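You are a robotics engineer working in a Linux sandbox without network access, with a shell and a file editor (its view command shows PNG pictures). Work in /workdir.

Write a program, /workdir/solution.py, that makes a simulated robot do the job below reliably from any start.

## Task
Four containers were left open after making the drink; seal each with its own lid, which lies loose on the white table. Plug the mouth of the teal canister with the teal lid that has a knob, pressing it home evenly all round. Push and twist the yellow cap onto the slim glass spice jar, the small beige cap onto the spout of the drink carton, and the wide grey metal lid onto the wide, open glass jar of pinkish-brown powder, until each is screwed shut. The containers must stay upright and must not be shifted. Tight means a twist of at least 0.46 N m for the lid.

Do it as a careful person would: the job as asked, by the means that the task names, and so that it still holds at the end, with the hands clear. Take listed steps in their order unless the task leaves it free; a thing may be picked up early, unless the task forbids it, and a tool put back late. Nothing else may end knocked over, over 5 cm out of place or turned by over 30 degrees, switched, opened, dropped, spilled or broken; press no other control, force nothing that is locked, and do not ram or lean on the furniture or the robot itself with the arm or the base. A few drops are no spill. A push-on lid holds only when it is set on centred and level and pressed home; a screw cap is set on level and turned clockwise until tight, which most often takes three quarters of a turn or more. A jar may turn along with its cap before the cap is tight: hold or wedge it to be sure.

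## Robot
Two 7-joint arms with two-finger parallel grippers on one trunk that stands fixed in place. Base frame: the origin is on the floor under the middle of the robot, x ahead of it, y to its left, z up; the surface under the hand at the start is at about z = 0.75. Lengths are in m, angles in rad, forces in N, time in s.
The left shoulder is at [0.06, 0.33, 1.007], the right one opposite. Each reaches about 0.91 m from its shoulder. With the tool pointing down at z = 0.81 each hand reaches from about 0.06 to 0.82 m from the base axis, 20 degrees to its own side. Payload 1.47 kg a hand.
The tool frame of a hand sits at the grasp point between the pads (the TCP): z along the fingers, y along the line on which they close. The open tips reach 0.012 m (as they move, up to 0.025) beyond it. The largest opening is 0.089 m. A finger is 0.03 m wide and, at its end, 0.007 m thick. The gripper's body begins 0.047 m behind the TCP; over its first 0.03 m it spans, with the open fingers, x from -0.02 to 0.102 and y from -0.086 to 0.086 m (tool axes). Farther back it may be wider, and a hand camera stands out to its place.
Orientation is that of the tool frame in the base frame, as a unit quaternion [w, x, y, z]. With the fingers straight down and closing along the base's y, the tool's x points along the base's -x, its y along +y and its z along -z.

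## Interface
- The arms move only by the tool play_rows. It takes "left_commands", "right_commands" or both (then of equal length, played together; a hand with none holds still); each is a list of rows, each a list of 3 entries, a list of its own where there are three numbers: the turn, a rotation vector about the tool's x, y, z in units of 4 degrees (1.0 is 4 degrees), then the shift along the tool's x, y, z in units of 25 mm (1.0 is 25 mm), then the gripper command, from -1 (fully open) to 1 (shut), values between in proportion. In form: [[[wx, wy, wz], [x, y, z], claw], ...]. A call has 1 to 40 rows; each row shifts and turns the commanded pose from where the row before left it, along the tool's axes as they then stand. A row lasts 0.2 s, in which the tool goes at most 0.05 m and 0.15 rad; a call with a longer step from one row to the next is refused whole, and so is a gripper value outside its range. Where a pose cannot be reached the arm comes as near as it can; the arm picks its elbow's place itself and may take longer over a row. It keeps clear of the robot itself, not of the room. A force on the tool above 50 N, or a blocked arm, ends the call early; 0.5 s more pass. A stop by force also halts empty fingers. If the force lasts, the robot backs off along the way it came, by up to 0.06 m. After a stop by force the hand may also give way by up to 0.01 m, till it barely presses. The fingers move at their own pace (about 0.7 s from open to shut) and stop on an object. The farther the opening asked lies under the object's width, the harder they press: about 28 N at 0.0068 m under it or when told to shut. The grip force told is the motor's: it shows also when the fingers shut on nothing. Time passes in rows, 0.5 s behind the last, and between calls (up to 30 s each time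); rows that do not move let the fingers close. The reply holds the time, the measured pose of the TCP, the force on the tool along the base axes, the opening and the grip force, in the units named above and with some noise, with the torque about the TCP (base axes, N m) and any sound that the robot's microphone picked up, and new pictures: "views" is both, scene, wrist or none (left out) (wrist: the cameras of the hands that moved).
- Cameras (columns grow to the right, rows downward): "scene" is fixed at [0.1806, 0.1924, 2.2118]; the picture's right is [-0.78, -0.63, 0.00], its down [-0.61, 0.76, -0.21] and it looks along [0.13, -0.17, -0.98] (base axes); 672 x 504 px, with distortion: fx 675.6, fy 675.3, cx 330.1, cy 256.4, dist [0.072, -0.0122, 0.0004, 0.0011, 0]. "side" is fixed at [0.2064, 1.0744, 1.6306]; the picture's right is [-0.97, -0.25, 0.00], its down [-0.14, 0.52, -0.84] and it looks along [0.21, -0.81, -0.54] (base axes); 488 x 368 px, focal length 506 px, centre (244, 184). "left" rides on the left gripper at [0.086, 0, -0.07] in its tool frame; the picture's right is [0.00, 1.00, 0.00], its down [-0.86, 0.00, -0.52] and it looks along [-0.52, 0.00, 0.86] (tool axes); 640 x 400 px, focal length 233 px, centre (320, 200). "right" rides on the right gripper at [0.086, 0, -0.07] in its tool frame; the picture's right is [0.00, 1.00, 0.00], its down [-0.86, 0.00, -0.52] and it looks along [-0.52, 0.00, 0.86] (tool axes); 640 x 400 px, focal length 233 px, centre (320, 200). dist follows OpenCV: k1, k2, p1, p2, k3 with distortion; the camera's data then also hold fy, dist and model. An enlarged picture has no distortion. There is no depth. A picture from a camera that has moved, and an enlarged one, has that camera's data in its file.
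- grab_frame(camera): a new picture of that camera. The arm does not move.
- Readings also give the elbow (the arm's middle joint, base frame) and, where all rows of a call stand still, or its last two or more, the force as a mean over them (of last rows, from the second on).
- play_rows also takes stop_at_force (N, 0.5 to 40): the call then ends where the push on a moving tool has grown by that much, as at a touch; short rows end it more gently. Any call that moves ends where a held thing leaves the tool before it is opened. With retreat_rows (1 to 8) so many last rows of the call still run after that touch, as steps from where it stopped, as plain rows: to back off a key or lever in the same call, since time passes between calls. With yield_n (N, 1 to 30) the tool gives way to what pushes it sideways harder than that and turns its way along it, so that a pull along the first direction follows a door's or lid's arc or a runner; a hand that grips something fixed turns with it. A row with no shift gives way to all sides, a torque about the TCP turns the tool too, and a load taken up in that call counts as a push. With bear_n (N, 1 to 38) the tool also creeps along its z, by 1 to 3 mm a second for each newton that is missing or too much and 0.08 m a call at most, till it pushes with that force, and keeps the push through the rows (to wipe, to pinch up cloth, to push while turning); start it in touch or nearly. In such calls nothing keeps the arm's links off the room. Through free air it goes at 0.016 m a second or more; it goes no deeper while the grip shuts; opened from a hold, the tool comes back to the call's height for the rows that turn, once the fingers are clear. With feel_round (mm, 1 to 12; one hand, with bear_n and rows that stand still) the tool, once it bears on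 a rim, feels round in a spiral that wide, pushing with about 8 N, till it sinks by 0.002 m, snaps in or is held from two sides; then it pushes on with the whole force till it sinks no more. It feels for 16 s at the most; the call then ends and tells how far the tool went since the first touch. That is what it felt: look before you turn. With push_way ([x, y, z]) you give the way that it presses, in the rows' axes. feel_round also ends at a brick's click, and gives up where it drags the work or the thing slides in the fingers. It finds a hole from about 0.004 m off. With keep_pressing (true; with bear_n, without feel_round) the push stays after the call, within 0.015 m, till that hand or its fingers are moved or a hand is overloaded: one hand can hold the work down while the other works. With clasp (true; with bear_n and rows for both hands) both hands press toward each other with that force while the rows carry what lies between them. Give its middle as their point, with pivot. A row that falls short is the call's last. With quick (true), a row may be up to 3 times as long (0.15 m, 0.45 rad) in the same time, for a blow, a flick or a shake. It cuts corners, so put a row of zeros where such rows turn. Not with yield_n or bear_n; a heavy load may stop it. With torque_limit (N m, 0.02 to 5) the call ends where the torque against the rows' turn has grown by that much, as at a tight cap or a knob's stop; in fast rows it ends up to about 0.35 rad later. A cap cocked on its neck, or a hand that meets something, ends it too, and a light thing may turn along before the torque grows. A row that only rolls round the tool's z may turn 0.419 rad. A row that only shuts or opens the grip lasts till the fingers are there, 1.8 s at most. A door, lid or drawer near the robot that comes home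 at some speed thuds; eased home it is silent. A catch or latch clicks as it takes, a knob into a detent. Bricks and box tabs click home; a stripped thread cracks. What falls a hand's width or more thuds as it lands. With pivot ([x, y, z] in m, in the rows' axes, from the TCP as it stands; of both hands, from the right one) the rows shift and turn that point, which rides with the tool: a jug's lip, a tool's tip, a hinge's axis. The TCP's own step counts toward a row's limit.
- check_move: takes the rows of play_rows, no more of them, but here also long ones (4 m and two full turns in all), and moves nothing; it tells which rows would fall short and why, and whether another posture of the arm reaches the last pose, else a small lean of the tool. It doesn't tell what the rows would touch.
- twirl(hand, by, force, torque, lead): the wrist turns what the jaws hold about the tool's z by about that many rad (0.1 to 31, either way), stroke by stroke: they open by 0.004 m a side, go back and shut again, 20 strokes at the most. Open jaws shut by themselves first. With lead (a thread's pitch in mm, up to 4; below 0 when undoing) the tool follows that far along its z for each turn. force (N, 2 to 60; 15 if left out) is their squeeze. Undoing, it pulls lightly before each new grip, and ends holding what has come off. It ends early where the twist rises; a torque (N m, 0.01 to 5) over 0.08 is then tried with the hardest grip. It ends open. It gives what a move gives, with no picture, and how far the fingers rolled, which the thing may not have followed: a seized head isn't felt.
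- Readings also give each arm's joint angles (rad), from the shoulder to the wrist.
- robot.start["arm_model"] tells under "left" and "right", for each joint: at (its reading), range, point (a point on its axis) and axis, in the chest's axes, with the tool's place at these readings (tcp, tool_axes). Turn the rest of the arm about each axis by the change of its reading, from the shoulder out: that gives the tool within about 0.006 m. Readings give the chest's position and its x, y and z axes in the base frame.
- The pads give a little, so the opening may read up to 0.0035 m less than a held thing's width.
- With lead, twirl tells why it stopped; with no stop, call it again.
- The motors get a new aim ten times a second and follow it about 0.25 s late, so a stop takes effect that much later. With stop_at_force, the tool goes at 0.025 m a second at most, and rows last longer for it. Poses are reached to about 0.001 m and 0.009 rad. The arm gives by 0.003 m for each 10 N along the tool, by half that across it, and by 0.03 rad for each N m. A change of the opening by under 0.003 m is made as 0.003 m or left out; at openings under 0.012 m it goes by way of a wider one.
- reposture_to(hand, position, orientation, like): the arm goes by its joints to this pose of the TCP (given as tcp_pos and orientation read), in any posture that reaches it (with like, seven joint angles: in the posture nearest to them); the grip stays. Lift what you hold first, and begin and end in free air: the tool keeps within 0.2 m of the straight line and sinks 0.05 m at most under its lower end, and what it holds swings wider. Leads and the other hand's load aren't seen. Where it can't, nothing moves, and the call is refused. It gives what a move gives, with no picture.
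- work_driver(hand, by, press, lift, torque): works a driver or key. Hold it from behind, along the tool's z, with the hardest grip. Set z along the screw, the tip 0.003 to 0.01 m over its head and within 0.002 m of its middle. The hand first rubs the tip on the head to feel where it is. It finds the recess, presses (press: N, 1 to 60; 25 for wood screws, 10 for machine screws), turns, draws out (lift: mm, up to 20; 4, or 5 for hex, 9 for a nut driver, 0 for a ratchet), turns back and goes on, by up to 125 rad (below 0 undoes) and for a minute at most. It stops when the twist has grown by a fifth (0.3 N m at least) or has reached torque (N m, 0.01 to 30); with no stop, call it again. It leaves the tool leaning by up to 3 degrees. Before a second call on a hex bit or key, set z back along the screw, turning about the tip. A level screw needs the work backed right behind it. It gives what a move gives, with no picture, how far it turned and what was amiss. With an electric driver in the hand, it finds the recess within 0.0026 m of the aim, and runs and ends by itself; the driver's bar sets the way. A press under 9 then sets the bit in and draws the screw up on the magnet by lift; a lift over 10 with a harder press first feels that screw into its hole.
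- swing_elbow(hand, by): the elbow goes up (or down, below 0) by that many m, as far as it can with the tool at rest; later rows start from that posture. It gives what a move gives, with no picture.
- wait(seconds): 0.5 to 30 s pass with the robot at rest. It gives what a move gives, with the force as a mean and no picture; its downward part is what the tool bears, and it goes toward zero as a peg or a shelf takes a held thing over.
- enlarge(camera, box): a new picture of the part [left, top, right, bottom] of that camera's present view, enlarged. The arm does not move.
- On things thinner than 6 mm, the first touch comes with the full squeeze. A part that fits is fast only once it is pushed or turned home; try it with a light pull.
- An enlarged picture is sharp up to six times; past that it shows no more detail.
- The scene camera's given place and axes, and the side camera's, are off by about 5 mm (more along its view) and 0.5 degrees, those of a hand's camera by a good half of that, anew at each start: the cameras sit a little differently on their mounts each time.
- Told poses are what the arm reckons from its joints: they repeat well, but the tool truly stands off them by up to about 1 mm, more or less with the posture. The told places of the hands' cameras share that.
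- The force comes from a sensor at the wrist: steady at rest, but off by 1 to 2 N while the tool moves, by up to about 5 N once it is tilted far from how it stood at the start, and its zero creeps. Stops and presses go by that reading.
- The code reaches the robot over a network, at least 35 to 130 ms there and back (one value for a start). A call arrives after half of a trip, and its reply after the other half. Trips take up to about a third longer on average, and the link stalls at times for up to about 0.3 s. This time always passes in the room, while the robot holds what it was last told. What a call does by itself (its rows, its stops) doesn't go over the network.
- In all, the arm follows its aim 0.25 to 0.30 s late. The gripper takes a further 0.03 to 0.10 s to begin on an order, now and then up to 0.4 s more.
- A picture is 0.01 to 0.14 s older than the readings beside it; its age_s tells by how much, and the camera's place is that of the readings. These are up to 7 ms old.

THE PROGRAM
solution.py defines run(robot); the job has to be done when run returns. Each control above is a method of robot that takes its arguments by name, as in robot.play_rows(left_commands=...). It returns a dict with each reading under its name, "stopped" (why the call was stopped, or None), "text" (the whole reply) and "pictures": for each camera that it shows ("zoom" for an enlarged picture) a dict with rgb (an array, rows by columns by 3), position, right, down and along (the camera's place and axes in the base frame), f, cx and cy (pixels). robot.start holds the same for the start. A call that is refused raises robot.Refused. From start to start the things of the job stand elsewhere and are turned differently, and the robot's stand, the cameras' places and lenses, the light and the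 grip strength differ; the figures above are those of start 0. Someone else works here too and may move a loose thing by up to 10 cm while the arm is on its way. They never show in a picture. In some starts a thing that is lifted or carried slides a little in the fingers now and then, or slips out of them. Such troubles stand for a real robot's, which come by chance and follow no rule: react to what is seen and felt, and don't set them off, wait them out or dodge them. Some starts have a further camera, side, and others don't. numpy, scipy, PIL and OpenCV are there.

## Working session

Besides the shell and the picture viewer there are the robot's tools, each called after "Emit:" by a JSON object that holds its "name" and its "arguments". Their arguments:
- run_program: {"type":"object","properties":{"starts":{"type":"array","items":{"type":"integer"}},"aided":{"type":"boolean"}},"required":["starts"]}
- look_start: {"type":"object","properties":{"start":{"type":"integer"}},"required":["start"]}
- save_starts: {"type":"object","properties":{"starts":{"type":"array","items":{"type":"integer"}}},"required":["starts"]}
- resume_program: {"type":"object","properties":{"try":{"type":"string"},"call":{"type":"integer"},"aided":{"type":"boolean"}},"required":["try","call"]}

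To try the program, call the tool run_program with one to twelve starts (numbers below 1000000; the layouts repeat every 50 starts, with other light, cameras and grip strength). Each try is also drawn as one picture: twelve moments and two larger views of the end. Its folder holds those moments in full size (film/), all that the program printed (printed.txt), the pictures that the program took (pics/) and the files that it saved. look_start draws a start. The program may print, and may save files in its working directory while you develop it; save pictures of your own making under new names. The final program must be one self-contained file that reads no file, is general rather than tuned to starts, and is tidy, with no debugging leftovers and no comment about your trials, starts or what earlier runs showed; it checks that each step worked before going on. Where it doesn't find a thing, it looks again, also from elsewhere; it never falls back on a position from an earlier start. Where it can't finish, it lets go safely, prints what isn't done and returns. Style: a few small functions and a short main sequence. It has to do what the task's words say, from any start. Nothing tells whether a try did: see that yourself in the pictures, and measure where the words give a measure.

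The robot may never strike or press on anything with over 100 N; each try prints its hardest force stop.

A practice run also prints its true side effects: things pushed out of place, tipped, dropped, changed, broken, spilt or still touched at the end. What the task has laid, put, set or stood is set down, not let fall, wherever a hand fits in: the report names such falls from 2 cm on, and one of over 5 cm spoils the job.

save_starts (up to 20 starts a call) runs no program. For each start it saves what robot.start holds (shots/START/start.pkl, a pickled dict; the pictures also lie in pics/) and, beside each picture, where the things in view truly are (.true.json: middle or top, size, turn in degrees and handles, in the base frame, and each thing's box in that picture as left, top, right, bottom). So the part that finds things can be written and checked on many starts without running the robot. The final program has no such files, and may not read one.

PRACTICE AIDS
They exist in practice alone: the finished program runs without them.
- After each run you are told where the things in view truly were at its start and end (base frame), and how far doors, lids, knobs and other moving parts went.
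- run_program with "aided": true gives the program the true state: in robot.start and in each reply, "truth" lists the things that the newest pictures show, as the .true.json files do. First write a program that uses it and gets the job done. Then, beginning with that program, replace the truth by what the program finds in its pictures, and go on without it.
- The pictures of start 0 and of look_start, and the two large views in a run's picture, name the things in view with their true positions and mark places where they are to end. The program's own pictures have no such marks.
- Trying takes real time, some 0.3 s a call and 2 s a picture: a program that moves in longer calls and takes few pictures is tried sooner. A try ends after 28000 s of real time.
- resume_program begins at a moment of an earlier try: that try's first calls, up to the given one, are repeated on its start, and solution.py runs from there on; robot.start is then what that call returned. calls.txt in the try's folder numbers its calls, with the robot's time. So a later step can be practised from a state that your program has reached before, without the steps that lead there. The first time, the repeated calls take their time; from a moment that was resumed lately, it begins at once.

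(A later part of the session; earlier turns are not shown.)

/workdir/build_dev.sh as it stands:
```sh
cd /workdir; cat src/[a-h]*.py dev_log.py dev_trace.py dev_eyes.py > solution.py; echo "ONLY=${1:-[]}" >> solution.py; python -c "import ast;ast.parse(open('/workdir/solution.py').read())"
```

```bash
cd /workdir; cat src/a_base.py src/b_model.py src/c_things.py src/d_plan.py
```

```text
"""Seals the canister, the spice jar, the carton and the wide jar, each with its own lid."""
from dataclasses import dataclass, field
from itertools import cycle, product

import cv2
import numpy as np
from scipy.optimize import least_squares
from scipy.spatial.transform import Rotation

TABLE = 0.75
UP = np.array([0.0, 0.0, 1.0])
POLE = np.array([-0.07, 0.0])       # the upright between the arms
OPEN = 0.089        # widest opening of the jaws
TRAVEL = 1.11       # height of the TCP on the way between places
TIGHT = 0.46        # twist that a screwed lid needs, N m


class Trouble(Exception):
    """A step did not work out; the hands are free to try it again."""


def rot(vector):
    return Rotation.from_rotvec(vector).as_matrix()


def rotvec(matrix):
    return Rotation.from_matrix(matrix).as_rotvec()


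def tool(yaw, lean):
    """Tool axes: fingers down, then leaning toward the heading yaw, camera on top."""
    return rot(UP * yaw) @ rot([0, -lean, 0]) @ np.diag([1.0, -1.0, -1.0])


def reach(width):
    """How far the finger tips stand beyond the TCP at an opening."""
    return np.interp(width, [0, .015, .027, .045, .061, .075, OPEN], [.0242, .0253, .025, .0235, .021, .017, .012])


def tips_at(point, yaw, lean, width, centred=True):
    """The pose with the lowest edge of the finger tips at a point; centred, the pads' middle is brought nearer it."""
    axes = tool(yaw, lean)
    short = centred * np.interp(lean, [0, .7, 1.3], [.015, 0, -.006]) * np.array([np.cos(yaw), np.sin(yaw), 0])
    return point - short + axes @ [.015, 0, -reach(width)], axes


def turned(pose, centre, angle):
    """A pose turned clockwise about the upright line through centre."""
    turn = rot(-UP * angle)
    return centre + turn @ (pose[0] - centre), turn @ pose[1]


def shifted(pose, by):
    return pose[0] + by, pose[1]


def near(pose, other):
    return np.linalg.norm(pose[0] - other[0]) < .05 and np.linalg.norm(pose[1] - other[1]) < .4


def between(start, end, step=.04, turn=.14):
    """Poses along the straight way from start (left out) to end."""
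    shift, swing = end[0] - start[0], rotvec(end[1] @ start[1].T)
    count = int(max(np.linalg.norm(shift) / step, np.linalg.norm(swing) / turn)) + 1
    return [(start[0] + shift * i / count, rot(swing * i / count) @ start[1]) for i in range(1, count + 1)]


class Model:
    """Kinematics, give and bulk of one arm; works on many postures at once."""
    STIFFNESS = np.array([1255, 1255, 700, 700, 700, 940, 940.0])
    # Balls that fill the hand (x, y, z, radius in tool axes) and how far each moves out with the opening.
    HAND = np.array([[0, .012, -.012, .014, .5], [0, .018, -.035, .016, .5], [0, .032, -.058, .027, .38],
                     [0, .03, -.072, .03, 0], [0, .025, -.112, .042, 0], [0, 0, -.068, .027, 0], [.082, 0, -.066, .027, 0],
                     [.055, 0, -.115, .022, 0], [0, 0, -.155, .044, 0], [0, 0, -.2, .046, 0], [0, 0, -.247, .05, 0]])
    HAND = np.vstack([HAND[:5] * [1, -1, 1, 1, -1], HAND])

    def __init__(self, start, name):
        model = start["arm_model"][name]
        chest, axes = np.array(start["chest position"]), np.array(start["chest axes"])
        self.at, (self.low, self.high) = np.array(model["at"]), np.array(model["range"]).T
        self.points, self.axes = np.array(model["point"]) @ axes + chest, np.array(model["axis"]) @ axes
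        self.axes /= np.linalg.norm(self.axes, axis=1, keepdims=True)
        self.tcp, self.tool = model["tcp"] @ axes + chest, rot(rotvec((model["tool_axes"] @ axes).T))
        self.shoulder, self.side = self.points[0], np.sign(self.points[0, 1])

    def chain(self, joints):
        """TCP, tool axes, Jacobian, joint places and joint axes for rows of joint angles."""
        turn, shift = np.tile(np.eye(3), (len(joints), 1, 1)), np.zeros((len(joints), 3))
        points, axes = [], []
        for point, axis, angle in zip(self.points, self.axes, (joints - self.at).T):
            points.append(turn @ point + shift)
            axes.append(turn @ axis)
            turn = turn @ rot(angle[:, None] * axis)
            shift = points[-1] - turn @ point
        tcp, points, axes = turn @ self.tcp + shift, np.stack(points, 1), np.stack(axes, 1)
        jacobian = np.concatenate([np.cross(axes, tcp[:, None] - points), axes], 2).transpose(0, 2, 1)
        return tcp, turn @ self.tool, jacobian, points, axes

    def solve(self, places, turns, joints, rounds):
        """Joint angles near the given ones that reach the poses, and which of them do."""
        weight = np.array([1, 1, 1, .3, .3, .3])
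        for _ in range(rounds):
            tcp, axes, jacobian = self.chain(joints)[:3]
            miss = weight * np.hstack([places - tcp, rotvec(turns @ axes.transpose(0, 2, 1))])
            jacobian = weight[:, None] * jacobian
            back = jacobian.transpose(0, 2, 1)
            step = (back @ np.linalg.solve(jacobian @ back + 1e-4 * np.eye(6), miss[..., None]))[..., 0]
            joints = np.clip(joints + step / np.maximum(1, np.abs(step).max(1, keepdims=True) / .5), self.low, self.high)
        return joints, np.linalg.norm(miss, axis=1) < 5e-4

    def seeds(self, place):
        """Postures to start the search from: elbow up, the wrist rolled five ways."""
        heading = -self.side * np.arctan2(*(place - self.shoulder)[1::-1])
        return np.array([[heading, .3, 0, 1.6, roll, 1, spin] for roll, spin in
                         ((0, 0), (1.5, 1.5), (-1.5, -1.5), (2.6, 2.6), (-2.6, -2.6))])

    def give(self, joints):
        """How far the tool yields to a force and a torque, as a 6 x 6 matrix."""
        _, (axes,), (jacobian,) = self.chain(joints[None])[:3]
        give = jacobian / self.STIFFNESS @ jacobian.T
        give[:3, :3] += axes @ np.diag([.00015, .00015, .0003]) @ axes.T
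        give[3:, 3:] += .025 * np.eye(3)
        return give

    def bulk(self, joints, width):
        """Centres and radii of balls that fill the hand and the forearm."""
        tcp, axes, _, points, joint_axes = self.chain(joints)
        hand = tcp[:, None] + (self.HAND[:, :3] + np.outer(self.HAND[:, 4], [0, width, 0])) @ axes.transpose(0, 2, 1)
        elbow, wrist, across = points[:, 3], points[:, 4], .045 * joint_axes[:, 5]
        forearm = [elbow + (wrist - elbow) * part for part in (0, .25, .5)]
        forearm += [elbow + (wrist - elbow) * part + side * across for part in (.78, 1) for side in (-1, 1)]
        return np.concatenate([hand, np.stack(forearm, 1)], 1), np.r_[self.HAND[:, 3], .08, .075, .06, [.048] * 4]


@dataclass(eq=False)
class Thing:
    """A lid or a container: an upright body of known size, at the place where it was last seen."""
    name: str
    radius: float
    height: float
    grip: float             # width between the pads when it is held
    grip_height: float      # height over its foot of the finger tips (lids) or the TCP (containers)
    length: float = 0       # of a box, half its long side; radius is then half its short one
    place: np.ndarray = None
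    yaw: float = 0
    seen: bool = False      # the last survey found it
    missed: list = field(default_factory=list)      # places where a close look did not

    def at(self, height):
        return self.place + UP * height

    def distance(self, points):
        """From points to the thing's outside."""
        x, y, z = np.moveaxis((points - self.place) @ rot(UP * self.yaw), -1, 0)
        if self.length:
            beside = np.hypot(np.maximum(np.abs(x) - self.length, 0), np.maximum(np.abs(y) - self.radius, 0))
        else:
            beside = np.maximum(np.hypot(x, y) - self.radius, 0)
        return np.hypot(beside, np.maximum(z - self.height, 0))


@dataclass
class Job:
    lid: Thing
    container: Thing
    seat: float             # height of the lid's foot over the table when it is home
    screwed: bool = True
    origin: np.ndarray = None       # where the container stood before it was touched
    placed: bool = False    # the lid is on its container
    turned: float = 0       # how far it has been turned there, rad
    done: bool = False
    fault: str = ""


def make_jobs():
    return [
        Job(Thing("teal lid", .056, .044, .021, .029), Thing("canister", .053, .135, 0, 0), .121, False),
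        Job(Thing("yellow cap", .0195, .018, .039, .002), Thing("spice jar", .0215, .1, .043, .045), .086),
        Job(Thing("beige cap", .0135, .011, .027, .002), Thing("carton", .0305, .203, .061, .12, .045), .1955),
        Job(Thing("grey lid", .0305, .015, .061, .002), Thing("wide jar", .036, .103, .072, .045), .0915),
    ]


@dataclass
class Route:
    """A way out from a working pose to travel height; the hand goes in along it backward."""
    arm: object
    yaw: float
    lean: float
    poses: list
    joints: np.ndarray = None
    score: float = 0
    stroke: float = 0


def way_out(arm, pose, rise, upright=None):
    """Working pose, the pose over it, the pose that looks at it, and the entry at travel height."""
    over = shifted(pose, UP * rise)
    look = shifted(pose, (pose[1] if upright is None else upright) @ [-.03, 0, -.14])
    look[0][2] = max(look[0][2], over[0][2])
    inward = (arm.model.shoulder - look[0]) * [1, 1, 0]
    inward *= .6 * max(0, 1 - .42 / np.linalg.norm(inward))
    return [pose, over, look, shifted(look, inward + UP * max(0, TRAVEL - look[0][2]))]


def clearance(centres, radii, things, target=None):
    """The least room round each set of balls; the fingers may touch the table and the target."""
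    body = np.ones(len(radii), bool)
    body[[0, 1, 5, 6]] = False
    room = (centres[..., 2] - radii - TABLE)[:, body].min(1)
    for thing in things:
        gap = thing.distance(centres) - radii
        room = np.minimum(room, gap[:, body].min(1) + .01 if thing in target else gap.min(1))
    return room


def rate(model, joints, width, things, target):
    """How comfortable postures are: room to all things, and to joint limits and a stretched elbow; below 0 is unfit."""
    limits = np.minimum(joints - model.low, model.high - joints).min(1)
    centres, radii = model.bulk(joints, width)
    own = np.linalg.norm(np.maximum(centres - model.shoulder, [-9, -9, 0]), axis=2) - radii
    other, pole = ((np.linalg.norm(centres[..., :2] - axis, axis=2) - radii).min(1)
                   for axis in (model.shoulder[:2] * [1, -1], POLE))
    return np.min([(clearance(centres, radii, things, target) - .008) / .025, (other - .17) / .05, (pole - .07) / .05,
                   (own[:, :len(model.HAND)].min(1) - .1) / .05, (limits - .05) / .25, (joints[:, 3] - .4) / .6,
                   np.ones(len(joints))], 0)


def feasible(routes, width, things, target, strokes=()):
    """Those of one arm's routes that it can follow, each in its best posture and with its longest stroke, best first."""
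    model, barred = routes[0].arm.model, routes[0].arm.barred
    routes = [route for route in routes if not any(near(pose, bad) for pose in route.poses for bad in barred)]
    if not routes:
        return []
    joints = np.vstack([model.seeds(route.poses[0][0]) for route in routes])
    index = np.arange(len(joints)) * len(routes) // len(joints)
    places, turns = (np.array([[pose[i] for pose in route.poses] for route in routes]) for i in (0, 1))
    joints, reached = model.solve(places[index, 0], turns[index, 0], joints, 30)
    score = np.where(reached, rate(model, joints, width, things, target), -1)
    index, joints, score = index[score > 0], joints[score > 0], score[score > 0]
    if not len(index):
        return []
    way = [joints]
    for leg in range(1, places.shape[1]):
        for part in (.25, .5, .75, 1):
            goal = places[index, leg - 1] * (1 - part) + places[index, leg] * part
            joints, reached = model.solve(goal, turns[index, 0], joints, 6)
            score = np.minimum(score, np.where(reached, rate(model, joints, width, things, target), -1))
            way.append(joints)
    stroke, joints, worst = np.zeros(len(index)), way[0], score
    for angle in strokes:
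        turn, centre = rot(-UP * angle), target[0].place
        joints, reached = model.solve(centre + (places[index, 0] - centre) @ turn.T, turn @ turns[index, 0], joints, 6)
        worst = np.minimum(worst, np.where(reached, rate(model, joints, width, things, target), -1))
        longer = worst > (0 if angle == strokes[0] else .7 * np.maximum(score, 0))
        score = worst if angle == strokes[0] else score
        stroke[longer] = angle
        way.insert(0, np.where(longer[:, None], joints, way[0]))
    way = np.stack(way, 1)
    wound = np.abs(way[:, -1, [2, 4]]) @ [.1, .06]
    found = [Route(routes[i].arm, routes[i].yaw, routes[i].lean, routes[i].poses, way[n],
                   score[n] + .4 * stroke[n] - .3 * routes[i].lean - wound[n], stroke[n])
             for n, i in enumerate(index) if score[n] > 0]
    return sorted(found, key=lambda route: -route.score)


HEADINGS = np.radians(np.arange(0, 360, 10))
LEANS = (0, .35, .6, .8, .95)
STROKES = np.arange(.4, 1.45, .2)


def lid_routes(arm, lid, foot, leans, things, target, strokes=()):
    """Ways to a lid whose foot is at the given point, with the fingers beside it."""
    grip = foot + UP * lid.grip_height
    routes = [Route(arm, yaw, lean, way_out(arm, tips_at(grip, yaw, lean, lid.grip), .05))
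              for lean in leans for yaw in HEADINGS]
    return feasible(routes, lid.grip + .018, things, target, strokes)


def plan_carry(arms, job, things):
    """Routes to the lid and to its container for one arm at one lean, so that the lid stays level."""
    pairs, touched = [], [job.lid] + [job.container] * int(job.lid.place[2] > TABLE)
    for arm in arms:
        picks = lid_routes(arm, job.lid, job.lid.place, LEANS, things, touched)
        puts = lid_routes(arm, job.lid, job.container.at(job.seat), LEANS, things, [job.container, job.lid],
                          STROKES if job.screwed else ())
        pairs += [(pick, put) for pick in picks[::-1] for put in puts if pick.lean == put.lean]
    if not pairs:
        raise Trouble(f"no arm has room to carry the {job.lid.name} to the {job.container.name}")
    return max(pairs, key=lambda pair: pair[0].score + pair[1].score)


def press_routes(arms, job, things):
    """Ways for a level hand to lay the knuckles of its fingers across a lid that is on its container, best first."""
    lid, found = job.lid, []
    others = [thing for thing in things if thing not in (lid, job.container)]
    for arm in arms:
        routes = []
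        for yaw in np.radians(np.arange(-90, 91, 5)):
            axes = tool(yaw, 1.55)
            pose = lid.at(lid.height) + axes @ [.017, 0, .014], axes
            routes.append(Route(arm, yaw, 0, way_out(arm, pose, .03, tool(yaw, .5))))
        found += feasible(routes, lid.grip - .023, others, [lid], (.15, .3))
    return sorted(found, key=lambda route: -route.score)


def hold_routes(arm, container, things):
    """Ways for a hand that lies nearly level to take a container by its sides; a box is taken by its near end."""
    if container.length:
        options = product(container.yaw + np.array([0, np.pi]), (.7, .9, 1.1, 1.3, 1.5), (0, np.pi), (0, .03, .05))
    else:
        options = product(np.radians(np.arange(-140, 141, 10)), (.95, 1.1, 1.25, 1.4), (0,), (-.012, 0, .012))
    routes = []
    for yaw, lean, spin, higher in options:
        axes = tool(yaw, lean) @ rot(UP * spin)
        place = container.at(container.grip_height + higher) - max(.009, container.length - .012) * axes[:, 2] * [1, 1, 0]
        routes.append(Route(arm, yaw, lean, way_out(arm, (place, axes), .03, tool(yaw, lean / 2))))
    return feasible(routes, min(OPEN, container.grip + .025), things, [container])


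def plan_teamwork(arms, job, things):
    """Routes for one hand to hold the container and for the other to twist its lid, or None."""
    best, best_score = None, -np.inf
    for holder, twister in (arms, arms[::-1]):
        holds = hold_routes(holder, job.container, things)
        twists = holds and lid_routes(twister, job.lid, job.lid.place, LEANS + (1.1, 1.25), things, [job.container, job.lid], (.2, .4, .6))
        if not twists:
            continue
        ways = np.array([twist.joints[[0, 1, 2, 6, 10, -1]] for twist in twists])
        centres, radii = twister.model.bulk(ways.reshape(-1, 7), job.lid.grip + .018)
        berth = .03 * (np.arange(len(radii)) >= len(Model.HAND))    # the robot keeps its forearms farther apart
        for hold in holds[::len(holds) // 150 + 1]:
            (held,), sizes = holder.model.bulk(hold.joints[:1], job.container.grip)
            gaps = np.linalg.norm(centres[:, :, None] - held, axis=3) - radii[:, None] - sizes
            gaps -= np.maximum(berth[:, None], berth)
            room = gaps.reshape(len(twists), -1).min(1)
            scores = hold.score + np.array([twist.score for twist in twists]) + np.minimum(room / .02, 1)
            scores[room < .006] = -np.inf
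            if scores.max() > best_score:
                best, best_score = (hold, twists[scores.argmax()]), scores.max()
    return best
```

```bash
cd /workdir; cat src/e_arm.py src/g_steps.py src/h_run.py
```

```text
class Arm:
    """One arm: its latest readings, the pose it is told to hold, and its basic moves."""

    def __init__(self, robot, name):
        self.robot, self.name, self.model = robot, name, Model(robot.start, name)
        self.claw, self.route, self.snapped, self.zero = -1.0, None, False, np.zeros((2, 3))
        self.barred = []        # poses that it turned out not to reach
        self.read(robot.start)
        self.aim = self.pose

    def read(self, reply):
        w, x, y, z = reply[self.name + "_orientation"]
        self.pose = np.array(reply[self.name + "_tcp_pos"]), Rotation.from_quat([x, y, z, w]).as_matrix()
        self.joints = np.array(reply[self.name + "_joint angles"])
        self.width = reply[self.name + "_gripper_width"]
        self.load = np.array([reply[self.name + "_wrist_force"], reply[self.name + "_ft_torque"]])
        self.stopped = reply.get("stopped")
        for line in reply.get("text", "").splitlines():
            if line.startswith("heard:") and ("snap" in line or "pop" in line):
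                self.snapped = line.rfind("snap") > line.rfind("pop")

    def follow(self, poses, **options):
        """Plays the poses, one to a row; tells whether the call ran to its end."""
        for first in range(0, len(poses), 40):
            rows, (place, axes) = [], self.aim
            for pose in poses[first:first + 40]:
                turn, shift = rotvec(axes.T @ pose[1]) / np.radians(4), (pose[0] - place) @ axes / .025
                rows.append([turn.tolist(), shift.tolist(), self.claw])
                place, axes = pose
            self.read(self.robot.play_rows(**{self.name + "_commands": rows}, **options))
            self.aim = self.pose if self.stopped else (place, axes)
            if self.stopped:
                return False
        return True

    def move(self, *poses, step=.04):
        """Through free air, by straight lines."""
        way = [pose for start, end in zip((self.aim,) + poses, poses) for pose in between(start, end, step)]
        if not self.follow(way) or np.linalg.norm(self.pose[0] - poses[-1][0]) > .012:
            self.aim, self.barred = self.pose, self.barred + list(poses) * (not self.stopped)
            raise Trouble(f"the {self.name} hand did not get where it was sent ({self.stopped})")

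    def settle(self, pose):
        """Moves, and makes good what the arm falls short by."""
        self.move(pose)
        for _ in range(2):
            if np.linalg.norm(self.pose[0] - pose[0]) > .0006 or np.linalg.norm(self.pose[1] - pose[1]) > .008:
                self.aim = self.pose
                self.move(pose)

    def feel(self, pose, force=3.0, step=.004):
        """Moves until something is touched; tells how far the hand is then from the pose."""
        self.follow(between(self.aim, pose, step), stop_at_force=force)
        return np.linalg.norm(self.pose[0] - pose[0])

    def jaws(self, width):
        self.claw = float(np.clip(1 - 2 * width / OPEN, -1, 1))
        self.follow([self.aim])

    def holds(self, thing):
        return self.claw == 1 and abs(self.width + .001 - thing.grip) < .004

    def release(self):
        """Stops pushing, and opens the jaws if they were told to grip."""
        self.relax()
        if self.claw == 1:
            self.jaws(self.width + .018)

    def tare(self):
        """Takes the present load, at rest, as zero."""
        self.follow([self.aim] * 3)
        self.zero = self.load @ self.pose[1]

    def felt(self, point):
        """Force on the hand and torque about a point, since the last tare."""
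        force, torque = self.load - self.zero @ self.pose[1].T
        return force, torque + np.cross(self.pose[0] - point, force)

    def strained(self, pose, point, force, torque=(0, 0, 0)):
        """What the yielding arm must be told so that it stays at the pose under this load at the point."""
        (joints,), _ = self.model.solve(pose[0], pose[1][None], self.joints[None], 6)
        give = self.model.give(joints) @ np.r_[force, torque + np.cross(point - pose[0], force)]
        return pose[0] - give[:3], rot(-give[3:]) @ pose[1]

    def relax(self):
        """Stops pushing and stays where the hand is."""
        self.follow(between(self.aim, self.pose, .005))

    def reposture(self, pose, joints):
        """By the joints to a pose; tells whether the arm found a way."""
        x, y, z, w = Rotation.from_matrix(pose[1]).as_quat()
        try:
            self.read(self.robot.reposture_to(hand=self.name, position=pose[0].tolist(),
                                              orientation=[w, x, y, z], like=joints.tolist()))
        except self.robot.Refused:
            return False
        self.aim = self.pose
        if self.stopped:
            raise Trouble(f"the {self.name} arm was stopped on its way ({self.stopped})")
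        return True

    def travel(self, pose, joints):
        """From one pose at travel height to another; if need be by way of an upright upper arm, where it unwinds."""
        if self.reposture(pose, joints):
            return
        first, _, third, _, roll, bend, spin = self.joints
        heading = np.angle(np.exp(1j * (first + third)))
        for step in ([first, 0, third, 1.3, roll, bend, spin], [heading, 0, 0, 1.3, roll, bend, spin],
                     [heading, 0, 0, 1.3, 0, 1.5, 0]):
            (place,), (axes,) = self.model.chain(np.array([step]))[:2]
            self.reposture((place, axes), np.array(step))
        if not self.reposture(pose, joints):
            self.barred.append(pose)
            raise Trouble(f"the {self.name} arm finds no way")

    def visit(self, place, yaw, lean):
        """Goes to a pose at travel height in the plain posture."""
        self.leave()
        pose = np.array(place), tool(yaw, lean)
        self.travel(pose, self.model.solve(pose[0], pose[1][None], self.model.seeds(pose[0])[:1], 30)[0][0])

    def park(self):
        self.visit([.3, self.model.side * .47, 1.17], self.model.side * .4, 0)

    def enter(self, route, width=None):
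        """Goes in along a route as far as the pose that looks at the work, with the jaws set to a width if one is given."""
        self.leave()
        if width:
            self.jaws(width)
        self.travel(route.poses[-1], route.joints[-1])
        self.route = route
        self.move(route.poses[-2])

    def leave(self):
        """Straight up, and back out along the route by which it came."""
        if self.route:
            _, over, look, entry = self.route.poses
            lifted = shifted(self.pose, UP * max(0, over[0][2] - self.pose[0][2]))
            self.route, self.aim = None, self.pose
            self.move(lifted, look, entry)


SEARCH = [np.zeros(3)] + [radius * rot(UP * angle)[0] for radius, count in ((.0013, 6), (.0026, 12), (.004, 14))
                          for angle in np.linspace(0, 2 * np.pi, count, endpoint=False)]


def grip_pose(route, lid):
    return tips_at(lid.at(lid.grip_height), route.yaw, route.lean, lid.grip)


def grasp(arm, thing, pose):
    """Goes down to a pose with open jaws and shuts them on the thing."""
    arm.settle(shifted(pose, UP * .025))
    if arm.feel(pose) > .003:
        arm.barred.append(pose)
        raise Trouble(f"the hand met something on its way down to the {thing.name}")
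    arm.jaws(0)
    check_grip(arm, thing)


def check_grip(arm, thing):
    if not arm.holds(thing):
        raise Trouble(f"the {thing.name} is not between the fingers")


def take(route, lid, eyes):
    """Looks at a lid from afar and from close by, and grips it; gives the place of its foot in the hand."""
    arm = route.arm
    arm.enter(route, lid.grip + .018)
    eyes.locate(arm, lid)
    arm.move(shifted(grip_pose(route, lid), UP * .05))
    eyes.locate(arm, lid)
    grasp(arm, lid, grip_pose(route, lid))
    return (lid.place - arm.pose[0]) @ arm.pose[1]


def set_on(route, job, foot, eyes):
    """Lowers the held lid level onto its container, and tries all round until it sinks over the rim."""
    arm, lid, container, axes = route.arm, job.lid, job.container, route.poses[0][1]
    depth = container.height - job.seat

    def held_at(shift):
        return container.at(job.seat) + shift - axes @ foot, axes

    def probe(offset, margin=0.0):
        """How far over its seat the lid comes to rest when it is lowered with an offset."""
        arm.settle(held_at(offset + UP * (depth + .004 + margin)))
        arm.feel(held_at(offset - UP * (.004 + margin)), 4.0, .002)
        check_grip(arm, lid)
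        return arm.pose[0][2] - held_at(0)[0][2]

    arm.enter(route)
    for count in (7, 19, len(SEARCH)):
        check_grip(arm, lid)
        eyes.locate(arm, container)
        job.origin = container.at(0)
        foot, sight = eyes.in_hand(arm, lid, foot)
        arm.move(held_at(UP * (depth + .03)))
        if job.screwed:     # off centre it is sure to rest on the rim, which tells how high it sits in the fingers
            foot = foot - sight * (probe(.008 * np.cross(axes[:, 1], UP) * (-1) ** (count == 19), .006) - depth)
        for offset in SEARCH[:count]:
            if probe(offset) < .002 + depth * .45:
                container.place[:2] = (arm.pose[0] + arm.pose[1] @ foot)[:2]
                lid.place, job.placed = container.at(job.seat), True
                return
        arm.move(held_at(UP * (depth + .03)), route.poses[2])
    raise Trouble(f"the {lid.name} does not go onto the {container.name}")


def carry(arms, job, things, eyes):
    """Brings a lid from the table onto its container; where that fails it is laid back."""
    pick, put = plan_carry(arms, job, things)
    foot, arm = take(pick, job.lid, eyes), pick.arm
    try:
        set_on(put, job, foot, eyes)
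    except Trouble:
        if arm.holds(job.lid):
            arm.enter(pick)
            arm.move(shifted(grip_pose(pick, job.lid), UP * .025))
            arm.feel(shifted(grip_pose(pick, job.lid), UP * -.008))
        raise
    return put


def regrip(arms, job, things, eyes):
    """Takes hold again of a lid that is already on its container."""
    routes = [route for arm in arms for route in
              lid_routes(arm, job.lid, job.lid.place, LEANS, things, [job.container, job.lid], STROKES)]
    if not routes:
        raise Trouble(f"no arm has room to reach the {job.lid.name}")
    route = max(routes, key=lambda option: option.score)
    take(route, job.lid, eyes)
    return route


def twist(route, job, force, goal, least, most):
    """Pushes on the gripped lid and turns it stroke by stroke, to between least and most rad in all.

    Ends with open jaws, and tells whether the twist has reached the goal.
    """
    arm, lid, torque = route.arm, job.lid, 0.0
    centre = lid.at(lid.height)

    def finished():
        return job.turned >= most or (torque >= goal and job.turned >= least)

    while True:
        arm.tare()
        start, angle = arm.pose, 0.0
        way = between(arm.aim, arm.strained(start, centre, UP * force), .005)
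        while angle < route.stroke - .03 and not finished():
            step = min(max(np.clip((goal + .05 - torque) / 1.8, .09, .27), least - job.turned), route.stroke - angle)
            way += [arm.strained(turned(start, centre, part), centre, UP * force)
                    for part in np.linspace(angle, angle + step, int(step / .08) + 2)[1:]]
            if not arm.follow(way + way[-1:] * 3):
                raise Trouble(f"the twist on the {lid.name} was stopped ({arm.stopped})")
            angle, job.turned, torque, way = angle + step, job.turned + step, arm.felt(centre)[1][2], []
        arm.relax()
        arm.jaws(lid.grip + .014)
        if finished():
            return torque >= goal
        pose = grip_pose(route, lid)
        arm.move(*[turned(pose, centre, part) for part in np.linspace(angle, 0, int(angle / .139) + 2)])
        arm.settle(pose)
        arm.jaws(0)
        check_grip(arm, lid)


def find_seated(arm, job, eyes):
    """Backs off from a lid that is on its container and checks where the two stand."""
    arm.move(shifted(arm.pose, UP * .05))
    eyes.locate(arm, job.lid)
    job.container.place = job.lid.at(-job.seat)
    if job.container.length:
        eyes.find_yaw(arm, job.container)


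def touch(arm, pose):
    """Comes down on something that should be felt at the pose; gives how much higher it is."""
    arm.settle(shifted(pose, UP * .008))
    arm.tare()
    if arm.feel(shifted(pose, UP * -.007), step=.002) < .002:
        raise Trouble("there is nothing under the hand")
    return arm.pose[0][2] - pose[0][2]


def press(arm, point, peak, angle=0.0, shift=np.zeros(3)):
    """Presses straight down at a point, for a moment with the peak force, and turns about it and shifts meanwhile.

    The arm yields sideways too, so its aim is corrected at a lower force first, until the push is plumb and even.
    Gives the twist that is felt afterwards for each newton of push.
    """
    pose, extra = arm.pose, np.zeros((2, 3))
    heading = np.cross(pose[1][:, 1], UP)
    steady = min(.028 / arm.model.give(arm.joints)[2, 2], 34)

    def play(forces, parts):
        way = []
        for force, part in zip(forces, parts):
            push, roll = extra @ rot(UP * angle * part)
            way.append(shifted(arm.strained(turned(pose, point, angle * part), point, UP * force + push, roll), shift * part))
        arm.follow(between(arm.aim, way[0], .005) + way[1:] + way[-1:] * 3)
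        return arm.felt(point)

    for force in (14, steady, steady):
        felt, torque = play([force], [0])
        if arm.stopped:
            raise Trouble(f"the push was stopped ({arm.stopped})")
        extra += [UP * force - felt, -(torque @ heading) * heading]
    if abs(torque @ heading) > .015 * steady or felt[2] < .7 * steady:
        raise Trouble("the hand does not bear evenly")
    rows = np.arange(24)
    felt, torque = play(np.interp(rows, [0, 3, 14, 19], [steady, peak, peak, steady]), np.interp(rows, [3, 14, 23], [0, .7, 1]))
    share = 0 if arm.stopped else torque[2] / felt[2]
    arm.relax()
    return share


def press_home(route, job, eyes):
    """Presses on the knob of a push-on lid with shut fingers; tells whether the lid is then right down."""
    arm, lid = route.arm, job.lid
    arm.release()
    find_seated(arm, job, eyes)
    arm.jaws(0)
    pose = tips_at(lid.at(lid.height), route.yaw, route.lean, 0, False)
    touch(arm, pose)
    press(arm, lid.at(lid.height), 42)
    return touch(arm, pose) < (.002 if arm.snapped else .001)


def tighten_held(arms, job, things, eyes):
    """One hand holds the container while the other twists the lid."""
    team = plan_teamwork(arms, job, things)
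    if not team:
        return False
    (hold, turn), lid, container = team, job.lid, job.container
    hold.arm.enter(hold, container.grip + .025)
    eyes.locate(hold.arm, lid)
    grasp(hold.arm, container, shifted(hold.poses[0], lid.at(-job.seat) - container.place))
    take(turn, lid, eyes)
    return twist(turn, job, 0, TIGHT + .07, 0, job.turned + 6.5)


def tighten_pressed(arms, job, things, eyes):
    """Pins a jar to the table with a level hand on its lid, and twists."""
    routes, lid, peak = press_routes(arms, job, things), job.lid, 45.5
    if not routes:
        return False
    route, arm = routes[0], routes[0].arm
    arm.enter(route, lid.grip - .023)
    arm.move(route.poses[1])
    planned, bias = lid.place, np.zeros(3)
    for repeat in range(round(1.05 / route.stroke)):
        touch(arm, shifted(route.poses[0], lid.place - planned))
        held = (lid.place - arm.pose[0]) @ arm.pose[1]
        # The jar drifts while it turns on the table, so the push steers it toward where it stood.
        steer = np.clip(job.origin - lid.place - bias, -.004, .004) * [1, 1, 0]
        # It also creeps round before the twist is read, so three quarters of that are left to be felt.
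        tight = press(arm, lid.at(lid.height), peak, route.stroke, steer) * peak > .75 * TIGHT
        drift = (arm.pose[0] + arm.pose[1] @ held - lid.place) * [1, 1, 0]
        lid.place, bias = lid.place + drift, drift - steer
        arm.move(shifted(arm.pose, UP * .008))
        if tight and repeat:
            break
    return tight


def tighten_gripped(arms, job, things, eyes):
    """Pins a carton to the table by its gripped cap, and twists."""
    return twist(regrip(arms, job, things, eyes), job, 22, TIGHT, 0, job.turned + .5)


def clear_hands(arms):
    """Lets go and takes the hands away, the higher one first."""
    for arm in sorted(arms, key=lambda each: -each.pose[0][2]):
        for _ in range(3 * bool(arm.route)):
            try:
                arm.release()
                arm.park()
                break
            except Trouble:
                arm.follow(between(arm.pose, shifted(arm.pose, UP * .05)))


def seal(arms, job, things, eyes):
    """One try at one container; tells whether it is shut."""
    route = (regrip if job.placed else carry)(arms, job, things, eyes)
    if not job.screwed:
        return press_home(route, job, eyes)
    # A jar may turn along for part of the way, and is left to; the carton is not.
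    twist(route, job, 15, .11, *((3.6, 6.2) if job.container.length else (5.3, 5.3)))
    find_seated(route.arm, job, eyes)
    ways = [tighten_held, tighten_gripped if job.container.length else tighten_pressed]
    if job.container.radius > .035:     # wide enough for the table's friction to hold it
        ways.reverse()
    for way in ways:
        clear_hands(arms)
        if way(arms, job, things, eyes):
            return True
    return False


def attempt(arms, job, jobs, eyes, look_first):
    """One try at a job, which ends with the hands clear; tells whether trying again could help."""
    try:
        if look_first:
            eyes.survey(arms, [each for each in jobs if each is job or not each.placed])
        for thing in (job.lid, job.container):
            if not thing.seen:
                raise Trouble(f"the {thing.name} is not to be seen")
        things = [thing for each in jobs for thing in (each.lid, each.container) if thing.place is not None]
        job.done = seal(arms, job, things, eyes)
        job.fault = f"the {job.lid.name} is on, but did not prove to be {'tight' if job.screwed else 'home'}"
        again = not (job.done or job.screwed)
    except (Trouble, eyes.robot.Refused) as trouble:
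        job.fault, again = str(trouble), True
    clear_hands(arms)
    return again


def run(robot):
    arms, jobs = [Arm(robot, "left"), Arm(robot, "right")], make_jobs()
    eyes, look_first = Eyes(robot, arms), True
    for job in jobs:
        for _ in range(6):
            look_first = attempt(arms, job, jobs, eyes, look_first)
            if not look_first:
                break
    for job in jobs:
        print(f"{job.container.name}: " + ("sealed" if job.done else f"not done: {job.fault}"))
```

```bash
cd /workdir; cat src/f0_looks.py src/f1_view.py src/f2_eyes.py
```

```text
# Parts of a circle, in degrees from the side that faces the camera.
FRONT, NEAR, FLANKS, FAR, ROUND = (0, 45), (0, 90), (60, 120), (90, 180), (0, 180)
# Edges that a thing shows: radius, height over its foot, and part.
RIMS = {
    "teal lid": [(.0546, .013, NEAR), (.0542, .0155, FAR), (.0108, .0375, NEAR), (.0104, .0408, FAR)],
    "yellow cap": [(.0196, 0, NEAR), (.0188, .0153, FAR)],
    "beige cap": [(.0138, 0, NEAR), (.012, .0098, FAR)],
    "grey lid": [(.0308, 0, NEAR), (.0298, .015, ROUND)],
    "canister": [(.052, .135, ROUND)],
    "spice jar": [(.0163, .0995, FAR), (.0132, .1, NEAR), (.0126, .0823, FAR), (.021, .07, FLANKS)],
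    "carton": [(.009, .2035, ROUND), (.0158, .1932, ROUND)],
    "wide jar": [(.0306, .086, ROUND), (.0272, .0883, NEAR), (.0274, .0852, FAR), (.0276, .101, ROUND)],
}
# Arcs of known hue (log red / green, log blue / green): first a thing's own colour, then what lies round it.
WHITE, TAN = (0, 0), (.1, -.19)
HUES = {
    "teal lid": [(.035, .022, ROUND, (-.5, 0)), (.003, .044, ROUND, (.25, -.37))],
    "yellow cap": [(.011, .018, ROUND, (.21, -1.13)), (.032, 0, ROUND, WHITE)],
    "beige cap": [(.006, .011, ROUND, TAN), (.026, 0, ROUND, WHITE)],
    "grey lid": [(.018, .015, ROUND, (.03, -.08)), (.045, 0, ROUND, WHITE)],
    "canister": [(.053, .04, FRONT, (-.4, 0)), (.04, .135, ROUND, (-.07, -.04))],
    "spice jar": [(.008, .078, ROUND, (.33, -.28)), (.03, .07, FLANKS, WHITE), (.024, .1, FAR, WHITE)],
    "carton": [(.024, .192, ROUND, TAN), (.0125, .194, ROUND, (.02, -.04))],
    "wide jar": [(.02, .035, ROUND, (.26, -.15)), (.045, .04, FLANKS, WHITE)],
}
# Edges of a finger in tool axes, with y from its pad.
FINGER = np.array([[[.015, .0015, .012], [.015, .0055, .012]], [[.011, 0, .012], [-.011, 0, .012]],
                   [[-.015, 0, .007], [-.015, 0, -.015]], [[.015, .007, .009], [.015, .007, -.002]]])


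class View:
    """A picture and its camera; tells what is seen at points of the room."""

    def __init__(self, picture, offset=0.0, blur=1.2):
        self.place = picture["position"] + offset
        self.axes = np.array([picture["right"], picture["down"], picture["along"]])
        self.focus, self.centre = picture["f"], np.array([picture["cx"], picture["cy"]]) - .5
        image = cv2.GaussianBlur(picture["rgb"].astype(np.float32), (0, 0), blur)
        self.colours = image / np.percentile(image + 1, 75, axis=(0, 1)).astype(np.float32)
        across, down = (cv2.Sobel(self.colours, -1, *way, scale=blur / 8) for way in ((1, 0), (0, 1)))
        self.slopes = np.dstack([(a * b).sum(2) for a, b in ((across, across), (across, down), (down, down))])

    def pixels(self, points):
        local = (points - self.place) @ self.axes.T
        return self.centre + self.focus * local[..., :2] / np.maximum(local[..., 2:], .001)

    def sample(self, layer, pixels):
        """A layer's values at the pixels; NaN outside the picture."""
        flat = pixels.reshape(-1, 2).astype(np.float32)
        sheet = np.resize(flat, (len(flat) // 1000 + 1, 1000, 2))
        values = cv2.remap(layer, sheet, None, cv2.INTER_LINEAR, borderValue=(np.nan,) * 3)
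        return values.reshape(-1, 3)[:len(flat)].reshape(pixels.shape[:-1] + (3,))

    def edge(self, points, tangents):
        """How clearly an edge runs through each point along its tangent, up to 1."""
        pixels = self.pixels(points)
        along = self.pixels(points + .0005 * tangents) - pixels
        u, v = np.moveaxis(along / (np.linalg.norm(along, axis=-1, keepdims=True) + 1e-9), -1, 0)
        uu, uv, vv = np.moveaxis(self.sample(self.slopes, pixels), -1, 0)
        crossing = np.sqrt(np.abs(v * v * uu - 2 * u * v * uv + u * u * vv))
        running = np.sqrt(np.abs(u * u * uu + 2 * u * v * uv + v * v * vv))
        return np.nan_to_num((crossing - running) / (crossing + .06))

    def arc(self, feet, radius, height, part, count):
        """Points and tangents, from each foot, of a level circle's part as this camera faces it."""
        angles = (np.arange(count) + .5) * 360 / count - 180
        toward = self.place - feet
        angles = np.radians(angles[(abs(angles) > part[0]) & (abs(angles) < part[1])]) + np.arctan2(toward[:, 1:2], toward[:, :1])
        outward = np.stack([np.cos(angles), np.sin(angles), 0 * angles], -1)
        return radius * outward + height * UP, np.cross(UP, outward)

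    def rims(self, feet, rims, count=72):
        """How well the rims of a thing show if it stands at each of the feet."""
        arcs = [self.arc(feet, *rim, count) for rim in rims]
        points, tangents = (np.concatenate(parts, 1) for parts in zip(*arcs))
        return self.edge(feet[:, None] + points, tangents).mean(1)

    def hue(self, feet, radius, height, part, hue):
        """How well the colour on an arc matches a hue, up to 1."""
        points = feet[:, None] + self.arc(feet, radius, height, part, 8)[0]
        colours = np.log(self.sample(self.colours, self.pixels(points)) + .03)
        miss = np.linalg.norm(colours[..., ::2] - colours[..., 1:2] - hue, axis=-1) / (.025 + .28 * np.hypot(*hue))
        return np.nan_to_num(np.exp(-miss ** 2 / 2)).mean(1)


def best_fit(score, spans, steps):
    """The values within plus and minus the spans that score highest, and that score; a grid, then finer ones."""
    best, steps = np.zeros(len(spans)), np.array(steps, float)
    counts = np.ceil(np.array(spans) / steps)
    for _ in range(5):
        grid = best + steps * np.array(list(product(*(np.arange(-count, count + 1) for count in counts))))
        scores = np.concatenate([score(part) for part in np.array_split(grid, len(grid) // 2000 + 1)])
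        best, steps, counts = grid[scores.argmax()], steps / 2, np.minimum(counts, 3)
    return best, scores.max()


def lines(*ends):
    """Points and tangents along straight lines, each given by its two ends."""
    points = np.vstack([np.linspace(start, end, 10) for start, end in ends])
    ways = np.repeat([np.subtract(end, start) for start, end in ends], 10, 0)
    return points, ways / np.linalg.norm(ways, axis=1, keepdims=True)


class Eyes:
    """Finds things with the hand cameras."""
    GRID = np.moveaxis(np.mgrid[.15:1.05:.003, -.55:.55:.003], 0, -1)

    def __init__(self, robot, arms):
        self.robot, self.asides = robot, cycle((.2, .08, .32))
        self.mounts = {arm: (View(robot.start["pictures"][arm.name]), arm.pose) for arm in arms}
        self.offsets = {arm: (np.zeros(3), 0) for arm in arms}      # where each camera really sits, and how surely

    def view(self, arm, point, radius):
        """An enlarged view of what lies round a point."""
        mount, (place, axes) = self.mounts[arm]
        point = place + axes @ ((point - arm.pose[0]) @ arm.pose[1])
        depth = (point - mount.place) @ mount.axes[2]
        middle, half, size = mount.pixels(point), mount.focus * radius / depth, 2 * mount.centre + 1
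        box = np.r_[np.clip(middle - half, 0, size - 40), np.clip(middle + half, 40, size)].astype(int).tolist()
        picture = self.robot.enlarge(camera=arm.name, box=box)["pictures"]["zoom"]
        return View(picture, arm.pose[1] @ self.offsets[arm][0], max(1.0, picture["f"] * .00033 / depth))

    def calibrate(self, arm):
        """Finds how far the camera sits from its told place, by the outline of the open fingers."""
        view, (place, axes) = self.view(arm, arm.pose[0], .065), arm.pose
        finger = FINGER + [0, arm.width / 2, 0]
        points, tangents = lines(*place + np.vstack([finger, finger * [1, -1, 1]]) @ axes.T)
        more, score = best_fit(lambda by: view.edge(points - (by @ axes.T)[:, None], tangents).mean(1), [.011] * 3, [.0007] * 3)
        if score > self.offsets[arm][1]:
            self.offsets[arm] = self.offsets[arm][0] + more, score

    def overview(self, arms):
        """Four views of the table, each time from other places."""
        aside, pictures = next(self.asides), []
        for arm in arms:
            arm.jaws(OPEN)
            for ahead, height, lean in ((.62, 1.15, .6), (.36, 1.2, .2)):
                arm.visit([ahead, aside * arm.model.side, height], 0, lean)
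                if self.offsets[arm][1] < .72:
                    self.calibrate(arm)
                pictures.append((self.robot.grab_frame(camera=arm.name)["pictures"][arm.name], arm, arm.pose[1]))
            arm.park()
        return [View(picture, axes @ self.offsets[arm][0], .9) for picture, arm, axes in pictures]

    def search(self, views, thing, level, near=np.zeros(3), within=np.inf):
        """The likeliest place of a thing whose foot is at a level, its score, and whether it stands out."""
        feet = np.insert(self.GRID, 2, level, -1)
        scores = np.zeros((len(views),) + feet.shape[:2])
        for view, score in zip(views, scores):
            score += np.linalg.norm(self.GRID - near[:2], axis=-1) < within
            for arc in HUES[thing.name][:None if level == TABLE else 1]:
                score[score > .1] *= view.hue(feet[score > .1], *arc)
            score[score <= .1] = 0
            score[score > 0] = np.sqrt(score[score > 0]) * view.rims(feet[score > 0], RIMS[thing.name], 16)
            score[:] = cv2.dilate(score, np.ones((3, 3)))
        total = cv2.GaussianBlur(np.sort(scores, 0)[-2:].mean(0), (0, 0), 1)
        for place in thing.missed:
            total[np.linalg.norm(self.GRID - place[:2], axis=-1) < .015] *= .7
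        place = feet.reshape(-1, 3)[total.argmax()]
        rival = total[np.linalg.norm(feet - place, axis=-1) > .025].max()
        return place, total.max(), total.max() > max(.16, 1.25 * rival)

    def survey(self, arms, jobs):
        """Finds the lids and containers of the jobs; looks again from elsewhere while any is in doubt."""
        views = []
        for _ in range(3):
            views += self.overview(arms)
            if all([self.identify(views, job) for job in jobs]):
                return

    def identify(self, views, job):
        """Places a job's lid and container as the views show them; tells whether that is sure."""
        lid, container = job.lid, job.container
        found = {thing: self.search(views, thing, TABLE) for thing in (lid, container)}
        if job.origin is not None:      # the lid has been brought there, and may have stayed
            level = job.seat if job.placed else container.height
            on_top = self.search(views, lid, TABLE + level, container.place, .12 if job.placed else .02)
            if on_top[1] > found[lid][1]:
                found = {lid: on_top, container: (on_top[0] - UP * level,) + on_top[1:]}
            else:
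                job.placed, job.turned = False, 0.0
        for thing, (place, score, _) in found.items():
            thing.seen = score > .1
            if thing.seen and (thing.place is None or np.linalg.norm(place - thing.place) > .008):
                thing.place = place
        if container.length and container.seen:
            self.fit_yaw(views, container, .003)
        return all(sure for _, _, sure in found.values())

    def fit_yaw(self, views, box, slack):
        """Turns a box to where the edges of its top show best."""
        corners = np.array([[1, 1], [1, -1], [-1, -1], [-1, 1]]) * [box.length, box.radius]
        corners = np.insert(corners, 2, box.height - .011, 1)
        points, tangents = lines(*zip(corners, np.roll(corners, 1, 0)))
        yaws = np.radians(np.arange(0, 180, 1.5))
        turns = rot(-UP * yaws[:, None])
        places = box.place + slack * np.array(list(product(*[(-1, -.5, 0, .5, 1)] * 2, [0])))[:, None, None]
        scores = sum(view.edge(places + points @ turns, tangents @ turns).mean(-1).max(0) for view in views)
        box.yaw = yaws[scores.argmax()]

    def find_yaw(self, arm, box):
        self.fit_yaw([self.view(arm, box.at(box.height), box.length + .025)], box, .0015)

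    def locate(self, arm, thing):
        """Finds exactly where a thing is that should be in front of the hand."""
        view = self.view(arm, thing.at(thing.height), max(thing.radius, .02) + .022)
        sight = thing.at(thing.height) - view.place
        slope, sideways = -sight[2] / np.linalg.norm(sight), np.cross(sight, UP) / np.hypot(*sight[:2])
        if slope < .1:      # rims that are seen edge on tell nothing
            return
        ways = np.array([sideways, np.cross(sideways, UP) if slope > .6 else UP])
        shift, score = best_fit(lambda by: view.rims(thing.place + by @ ways, RIMS[thing.name]), [.015] * 2, [.0006] * 2)
        if score < (.22 if slope > .6 else .15) or np.linalg.norm(shift) > .015:
            thing.missed.append(thing.place)
            raise Trouble(f"the {thing.name} is not where it was seen before")
        thing.place = thing.place + shift @ ways * [1, 1, 0]

    def in_hand(self, arm, lid, foot):
        """Finds where a held lid's foot is in the hand; gives that, and the line of sight along which it is unsure."""
        foot, across = arm.pose[0] + arm.pose[1] @ foot, arm.pose[1][:, 1]
        view = self.view(arm, foot + UP * lid.height / 2, lid.radius + .022)
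        sight = foot + UP * lid.height / 2 - view.place
        ways = np.array([np.cross(across, UP), across, sight / sight[2]])

        def score(by):
            return view.rims(foot + by @ ways, RIMS[lid.name], 48) - 12 * np.minimum(np.abs(by[:, 2]), .005)

        by, best = best_fit(score, [.012, .0012, .009], [.0006, .0006, .0015])
        if best < .15:
            raise Trouble(f"the {lid.name} has slipped in the fingers")
        return (foot + by @ ways - arm.pose[0]) @ arm.pose[1], ways[2] @ arm.pose[1]
```

```bash
cd /workdir; sh build_dev.sh; cat dev_log.py dev_trace.py dev_eyes.py; cat sm.py | head -50
```

```text
import json,pickle,traceback
np.set_printoptions(precision=4,suppress=True,linewidth=200)
_L=open('log.txt','w'); SEEN=set(); TRUTH={}; CLOCK=[0,0]
def log(*a):
    _L.write(f'[{CLOCK[1]} {CLOCK[0]:.0f}s] '+' '.join(str(x) for x in a)+'\n'); _L.flush()
def note(o):
    for t in o.get('truth',[]) or []:
        if 'size' not in t: continue
        n=t['name']
        if n=='lid':
            n={27:'beige cap',39:'yellow cap',61:'grey lid',112:'teal lid'}.get(int(round(t['size'][0]*1000)),'lid?')
            if n=='grey lid' and t['centre'][2]==.859 and t['yaw']==-82: continue
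        TRUTH[{'almond drink carton':'carton','carob jar':'wide jar'}.get(n,n)]=t
class Spy:
    def __init__(s,r): s._r=r; s.start=r.start; s.Refused=r.Refused; note(r.start)
    def __getattr__(s,n):
        f=getattr(s._r,n)
        def g(**k):
            CLOCK[1]+=1
            try: o=f(**k)
            except s.Refused as e: log('REFUSED',n,str(e)[:200]); raise
            note(o); CLOCK[0]=o.get('time_s',CLOCK[0])
            x=[l for l in o.get('text','').split('\n') if n not in('enlarge','grab_frame') and not l.startswith(('left_','right_','chest','time_s','head pan','left joints','right joints','truth')) and len(l)<400 and l.strip() and l not in SEEN and 'as much as was asked' not in l]
            SEEN.update(l for l in x if 'so far' in l)
            if x: log('   TEXT:',n,[l[:150] for l in x])
            return o
        return g
def traced(name,show=lambda *a:''):
    f=globals()[name]
    def g(*a,**k):
        r=f(*a,**k); log(name,show(r,*a)); return r
    globals()[name]=g
def rname(r): return f'{r.arm.name[0]} y{np.degrees(r.yaw):.0f} l{r.lean} s{r.stroke:.1f} {r.score:.1f}'
def tstate(*names): return ' '.join(f"{n[:4]} {np.round(np.array(TRUTH[n]['centre'])*1000).astype(int)} y{TRUTH[n]['yaw']:.0f} t{TRUTH[n]['tilt']}" for n in names if n in TRUTH)+(f" rel {(TRUTH[names[1]]['yaw']-TRUTH[names[0]]['yaw'])%360}" if len(names)==2 and all(n in TRUTH for n in names) else '')
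traced('plan_carry',lambda r,*a:rname(r[0])+' | '+rname(r[1]))
traced('plan_teamwork',lambda r,*a:r and rname(r[0])+' | '+rname(r[1]))
traced('press_routes',lambda r,*a:r and rname(r[0]))
def _ts(arm,j):
    if not getattr(arm.robot,'blind',0): arm.robot.grab_frame(camera=arm.name)
    return tstate(j.container.name,j.lid.name)
traced('set_on',lambda r,rt,j,*a:tstate(j.container.name))
traced('twist',lambda r,rt,j,*a:f'{r} turned {j.turned:.1f} tq {rt.arm.last} '+_ts(rt.arm,j))
traced('tighten_pressed',lambda r,arms,j,*a:f'{r} '+''.join(_ts(x,j) for x in arms if x.route))
traced('press_home',lambda r,rt,j,*a:f'{r} snap {rt.arm.snapped} '+_ts(rt.arm,j))
traced('touch',lambda r,*a:f'{r*1000:.1f}'); traced('press',lambda r,a,p,pk,*x:f'{r*pk:.2f}')
_felt=Arm.felt
def felt(s,p):
    r=_felt(s,p); s.last=(getattr(s,'last',[])+[round(float(r[1][2]),2)])[-5:]; return r
Arm.felt=felt
_feel=Arm.feel
def feel(s,p,force=3.0,step=.004):
    r=_feel(s,p,force,step)
    if force==4: log('   peck',f'{(s.pose[0][2]-p[0][2])*1000-4:.1f}')
    return r
Arm.feel=feel
def _err(t): return (t.place[:2]-TRUTH[t.name]['centre'][:2])*1000 if t.name in TRUTH and t.place is not None else None
_bf=best_fit
def best_fit(*a):
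    r=_bf(*a); best_fit.last=r; return r
def wrap(name,show):
    f=getattr(Eyes,name)
    def g(s,*a):
        try: r=f(s,*a)
        except Trouble: log('   FAILED',name,best_fit.last); raise
        log('   '+name,show(s,r,*a)); return r
    setattr(Eyes,name,g)
wrap('calibrate',lambda s,r,a:f'{np.round(s.offsets[a][0]*1000,1)} {best_fit.last[1]:.2f}')
wrap('search',lambda s,r,v,t,*a:f"{t.name} {r[1]:.2f} {r[2]} {np.round((r[0][:2]-TRUTH[t.name]['centre'][:2])*1000) if t.name in TRUTH else '?'}")
wrap('locate',lambda s,r,a,t:f'{t.name} {np.round(_err(t),1)} {best_fit.last[1]:.2f}')
wrap('fit_yaw',lambda s,r,v,t,*a:f"{(np.degrees(t.yaw)-TRUTH[t.name]['yaw']+90)%180-90:.0f}")
wrap('in_hand',lambda s,r,a,t,*x:f"{np.round(best_fit.last[0]*1000,1)} {best_fit.last[1]:.2f} err {np.round((a.pose[0]+a.pose[1]@r[0]+UP*t.height/2-TRUTH[t.name]['centre'])*1000,1)} tilt {TRUTH[t.name]['tilt']}")
_attempt=attempt
def attempt(arms,job,*a):
    if ONLY and job.lid.name not in ONLY: return a[-1]
    r=_attempt(arms,job,*a); log('JOB' if job.done else 'TROUBLE',job.lid.name,job.done,'' if job.done else job.fault); return r
_run=run
def run(robot):
    try: _run(Spy(robot))
    except Exception: log(traceback.format_exc())
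import sys,glob,re
for d in sorted(glob.glob(f'/workdir/runs/{sys.argv[1]}_*')):
    out=d.split('_')[-1]+': '; pk=0; sv=0
    for l in open(d+'/log.txt'):
        l=re.sub(r'^\[\d+ \d+s\] *','',l.strip())
        if l.startswith('peck'): pk+=1
        elif l.startswith('search') and ' False ' in l: out+='?'+l[7:].replace(' False','')+' '
        elif l.startswith('set_on'): out+=f'pk{pk} '; pk=0
        elif l.startswith('twist'):
            m=re.match(r"twist (\w+) turned (\S+) tq \[(.*?)\]",l); r=re.search(r'rel (\d+)',l); out+=f"tw{m[1][0]}{m[2]}:{m[3].split(', ')[-1]}@{r[1] if r else '?'} "
        elif l.startswith('press '): out+='p'+l.split()[1]+' '
        elif l.startswith('tighten_pressed'): r=re.search(r'rel (\d+)',l); out+=f"@{r[1] if r else '?'} "
        elif l.startswith('JOB'): out+='OK | '
        elif l.startswith(('TROUBLE','REFUSED','Trace','FAILED')) or ('TEXT' in l and 'snap' not in l): out+=(f'pk{pk}' if pk else '')+'\n     '+l[:130]+'\n     '; pk=0
    print(re.sub(r'\n\s*\n','\n',out))
```

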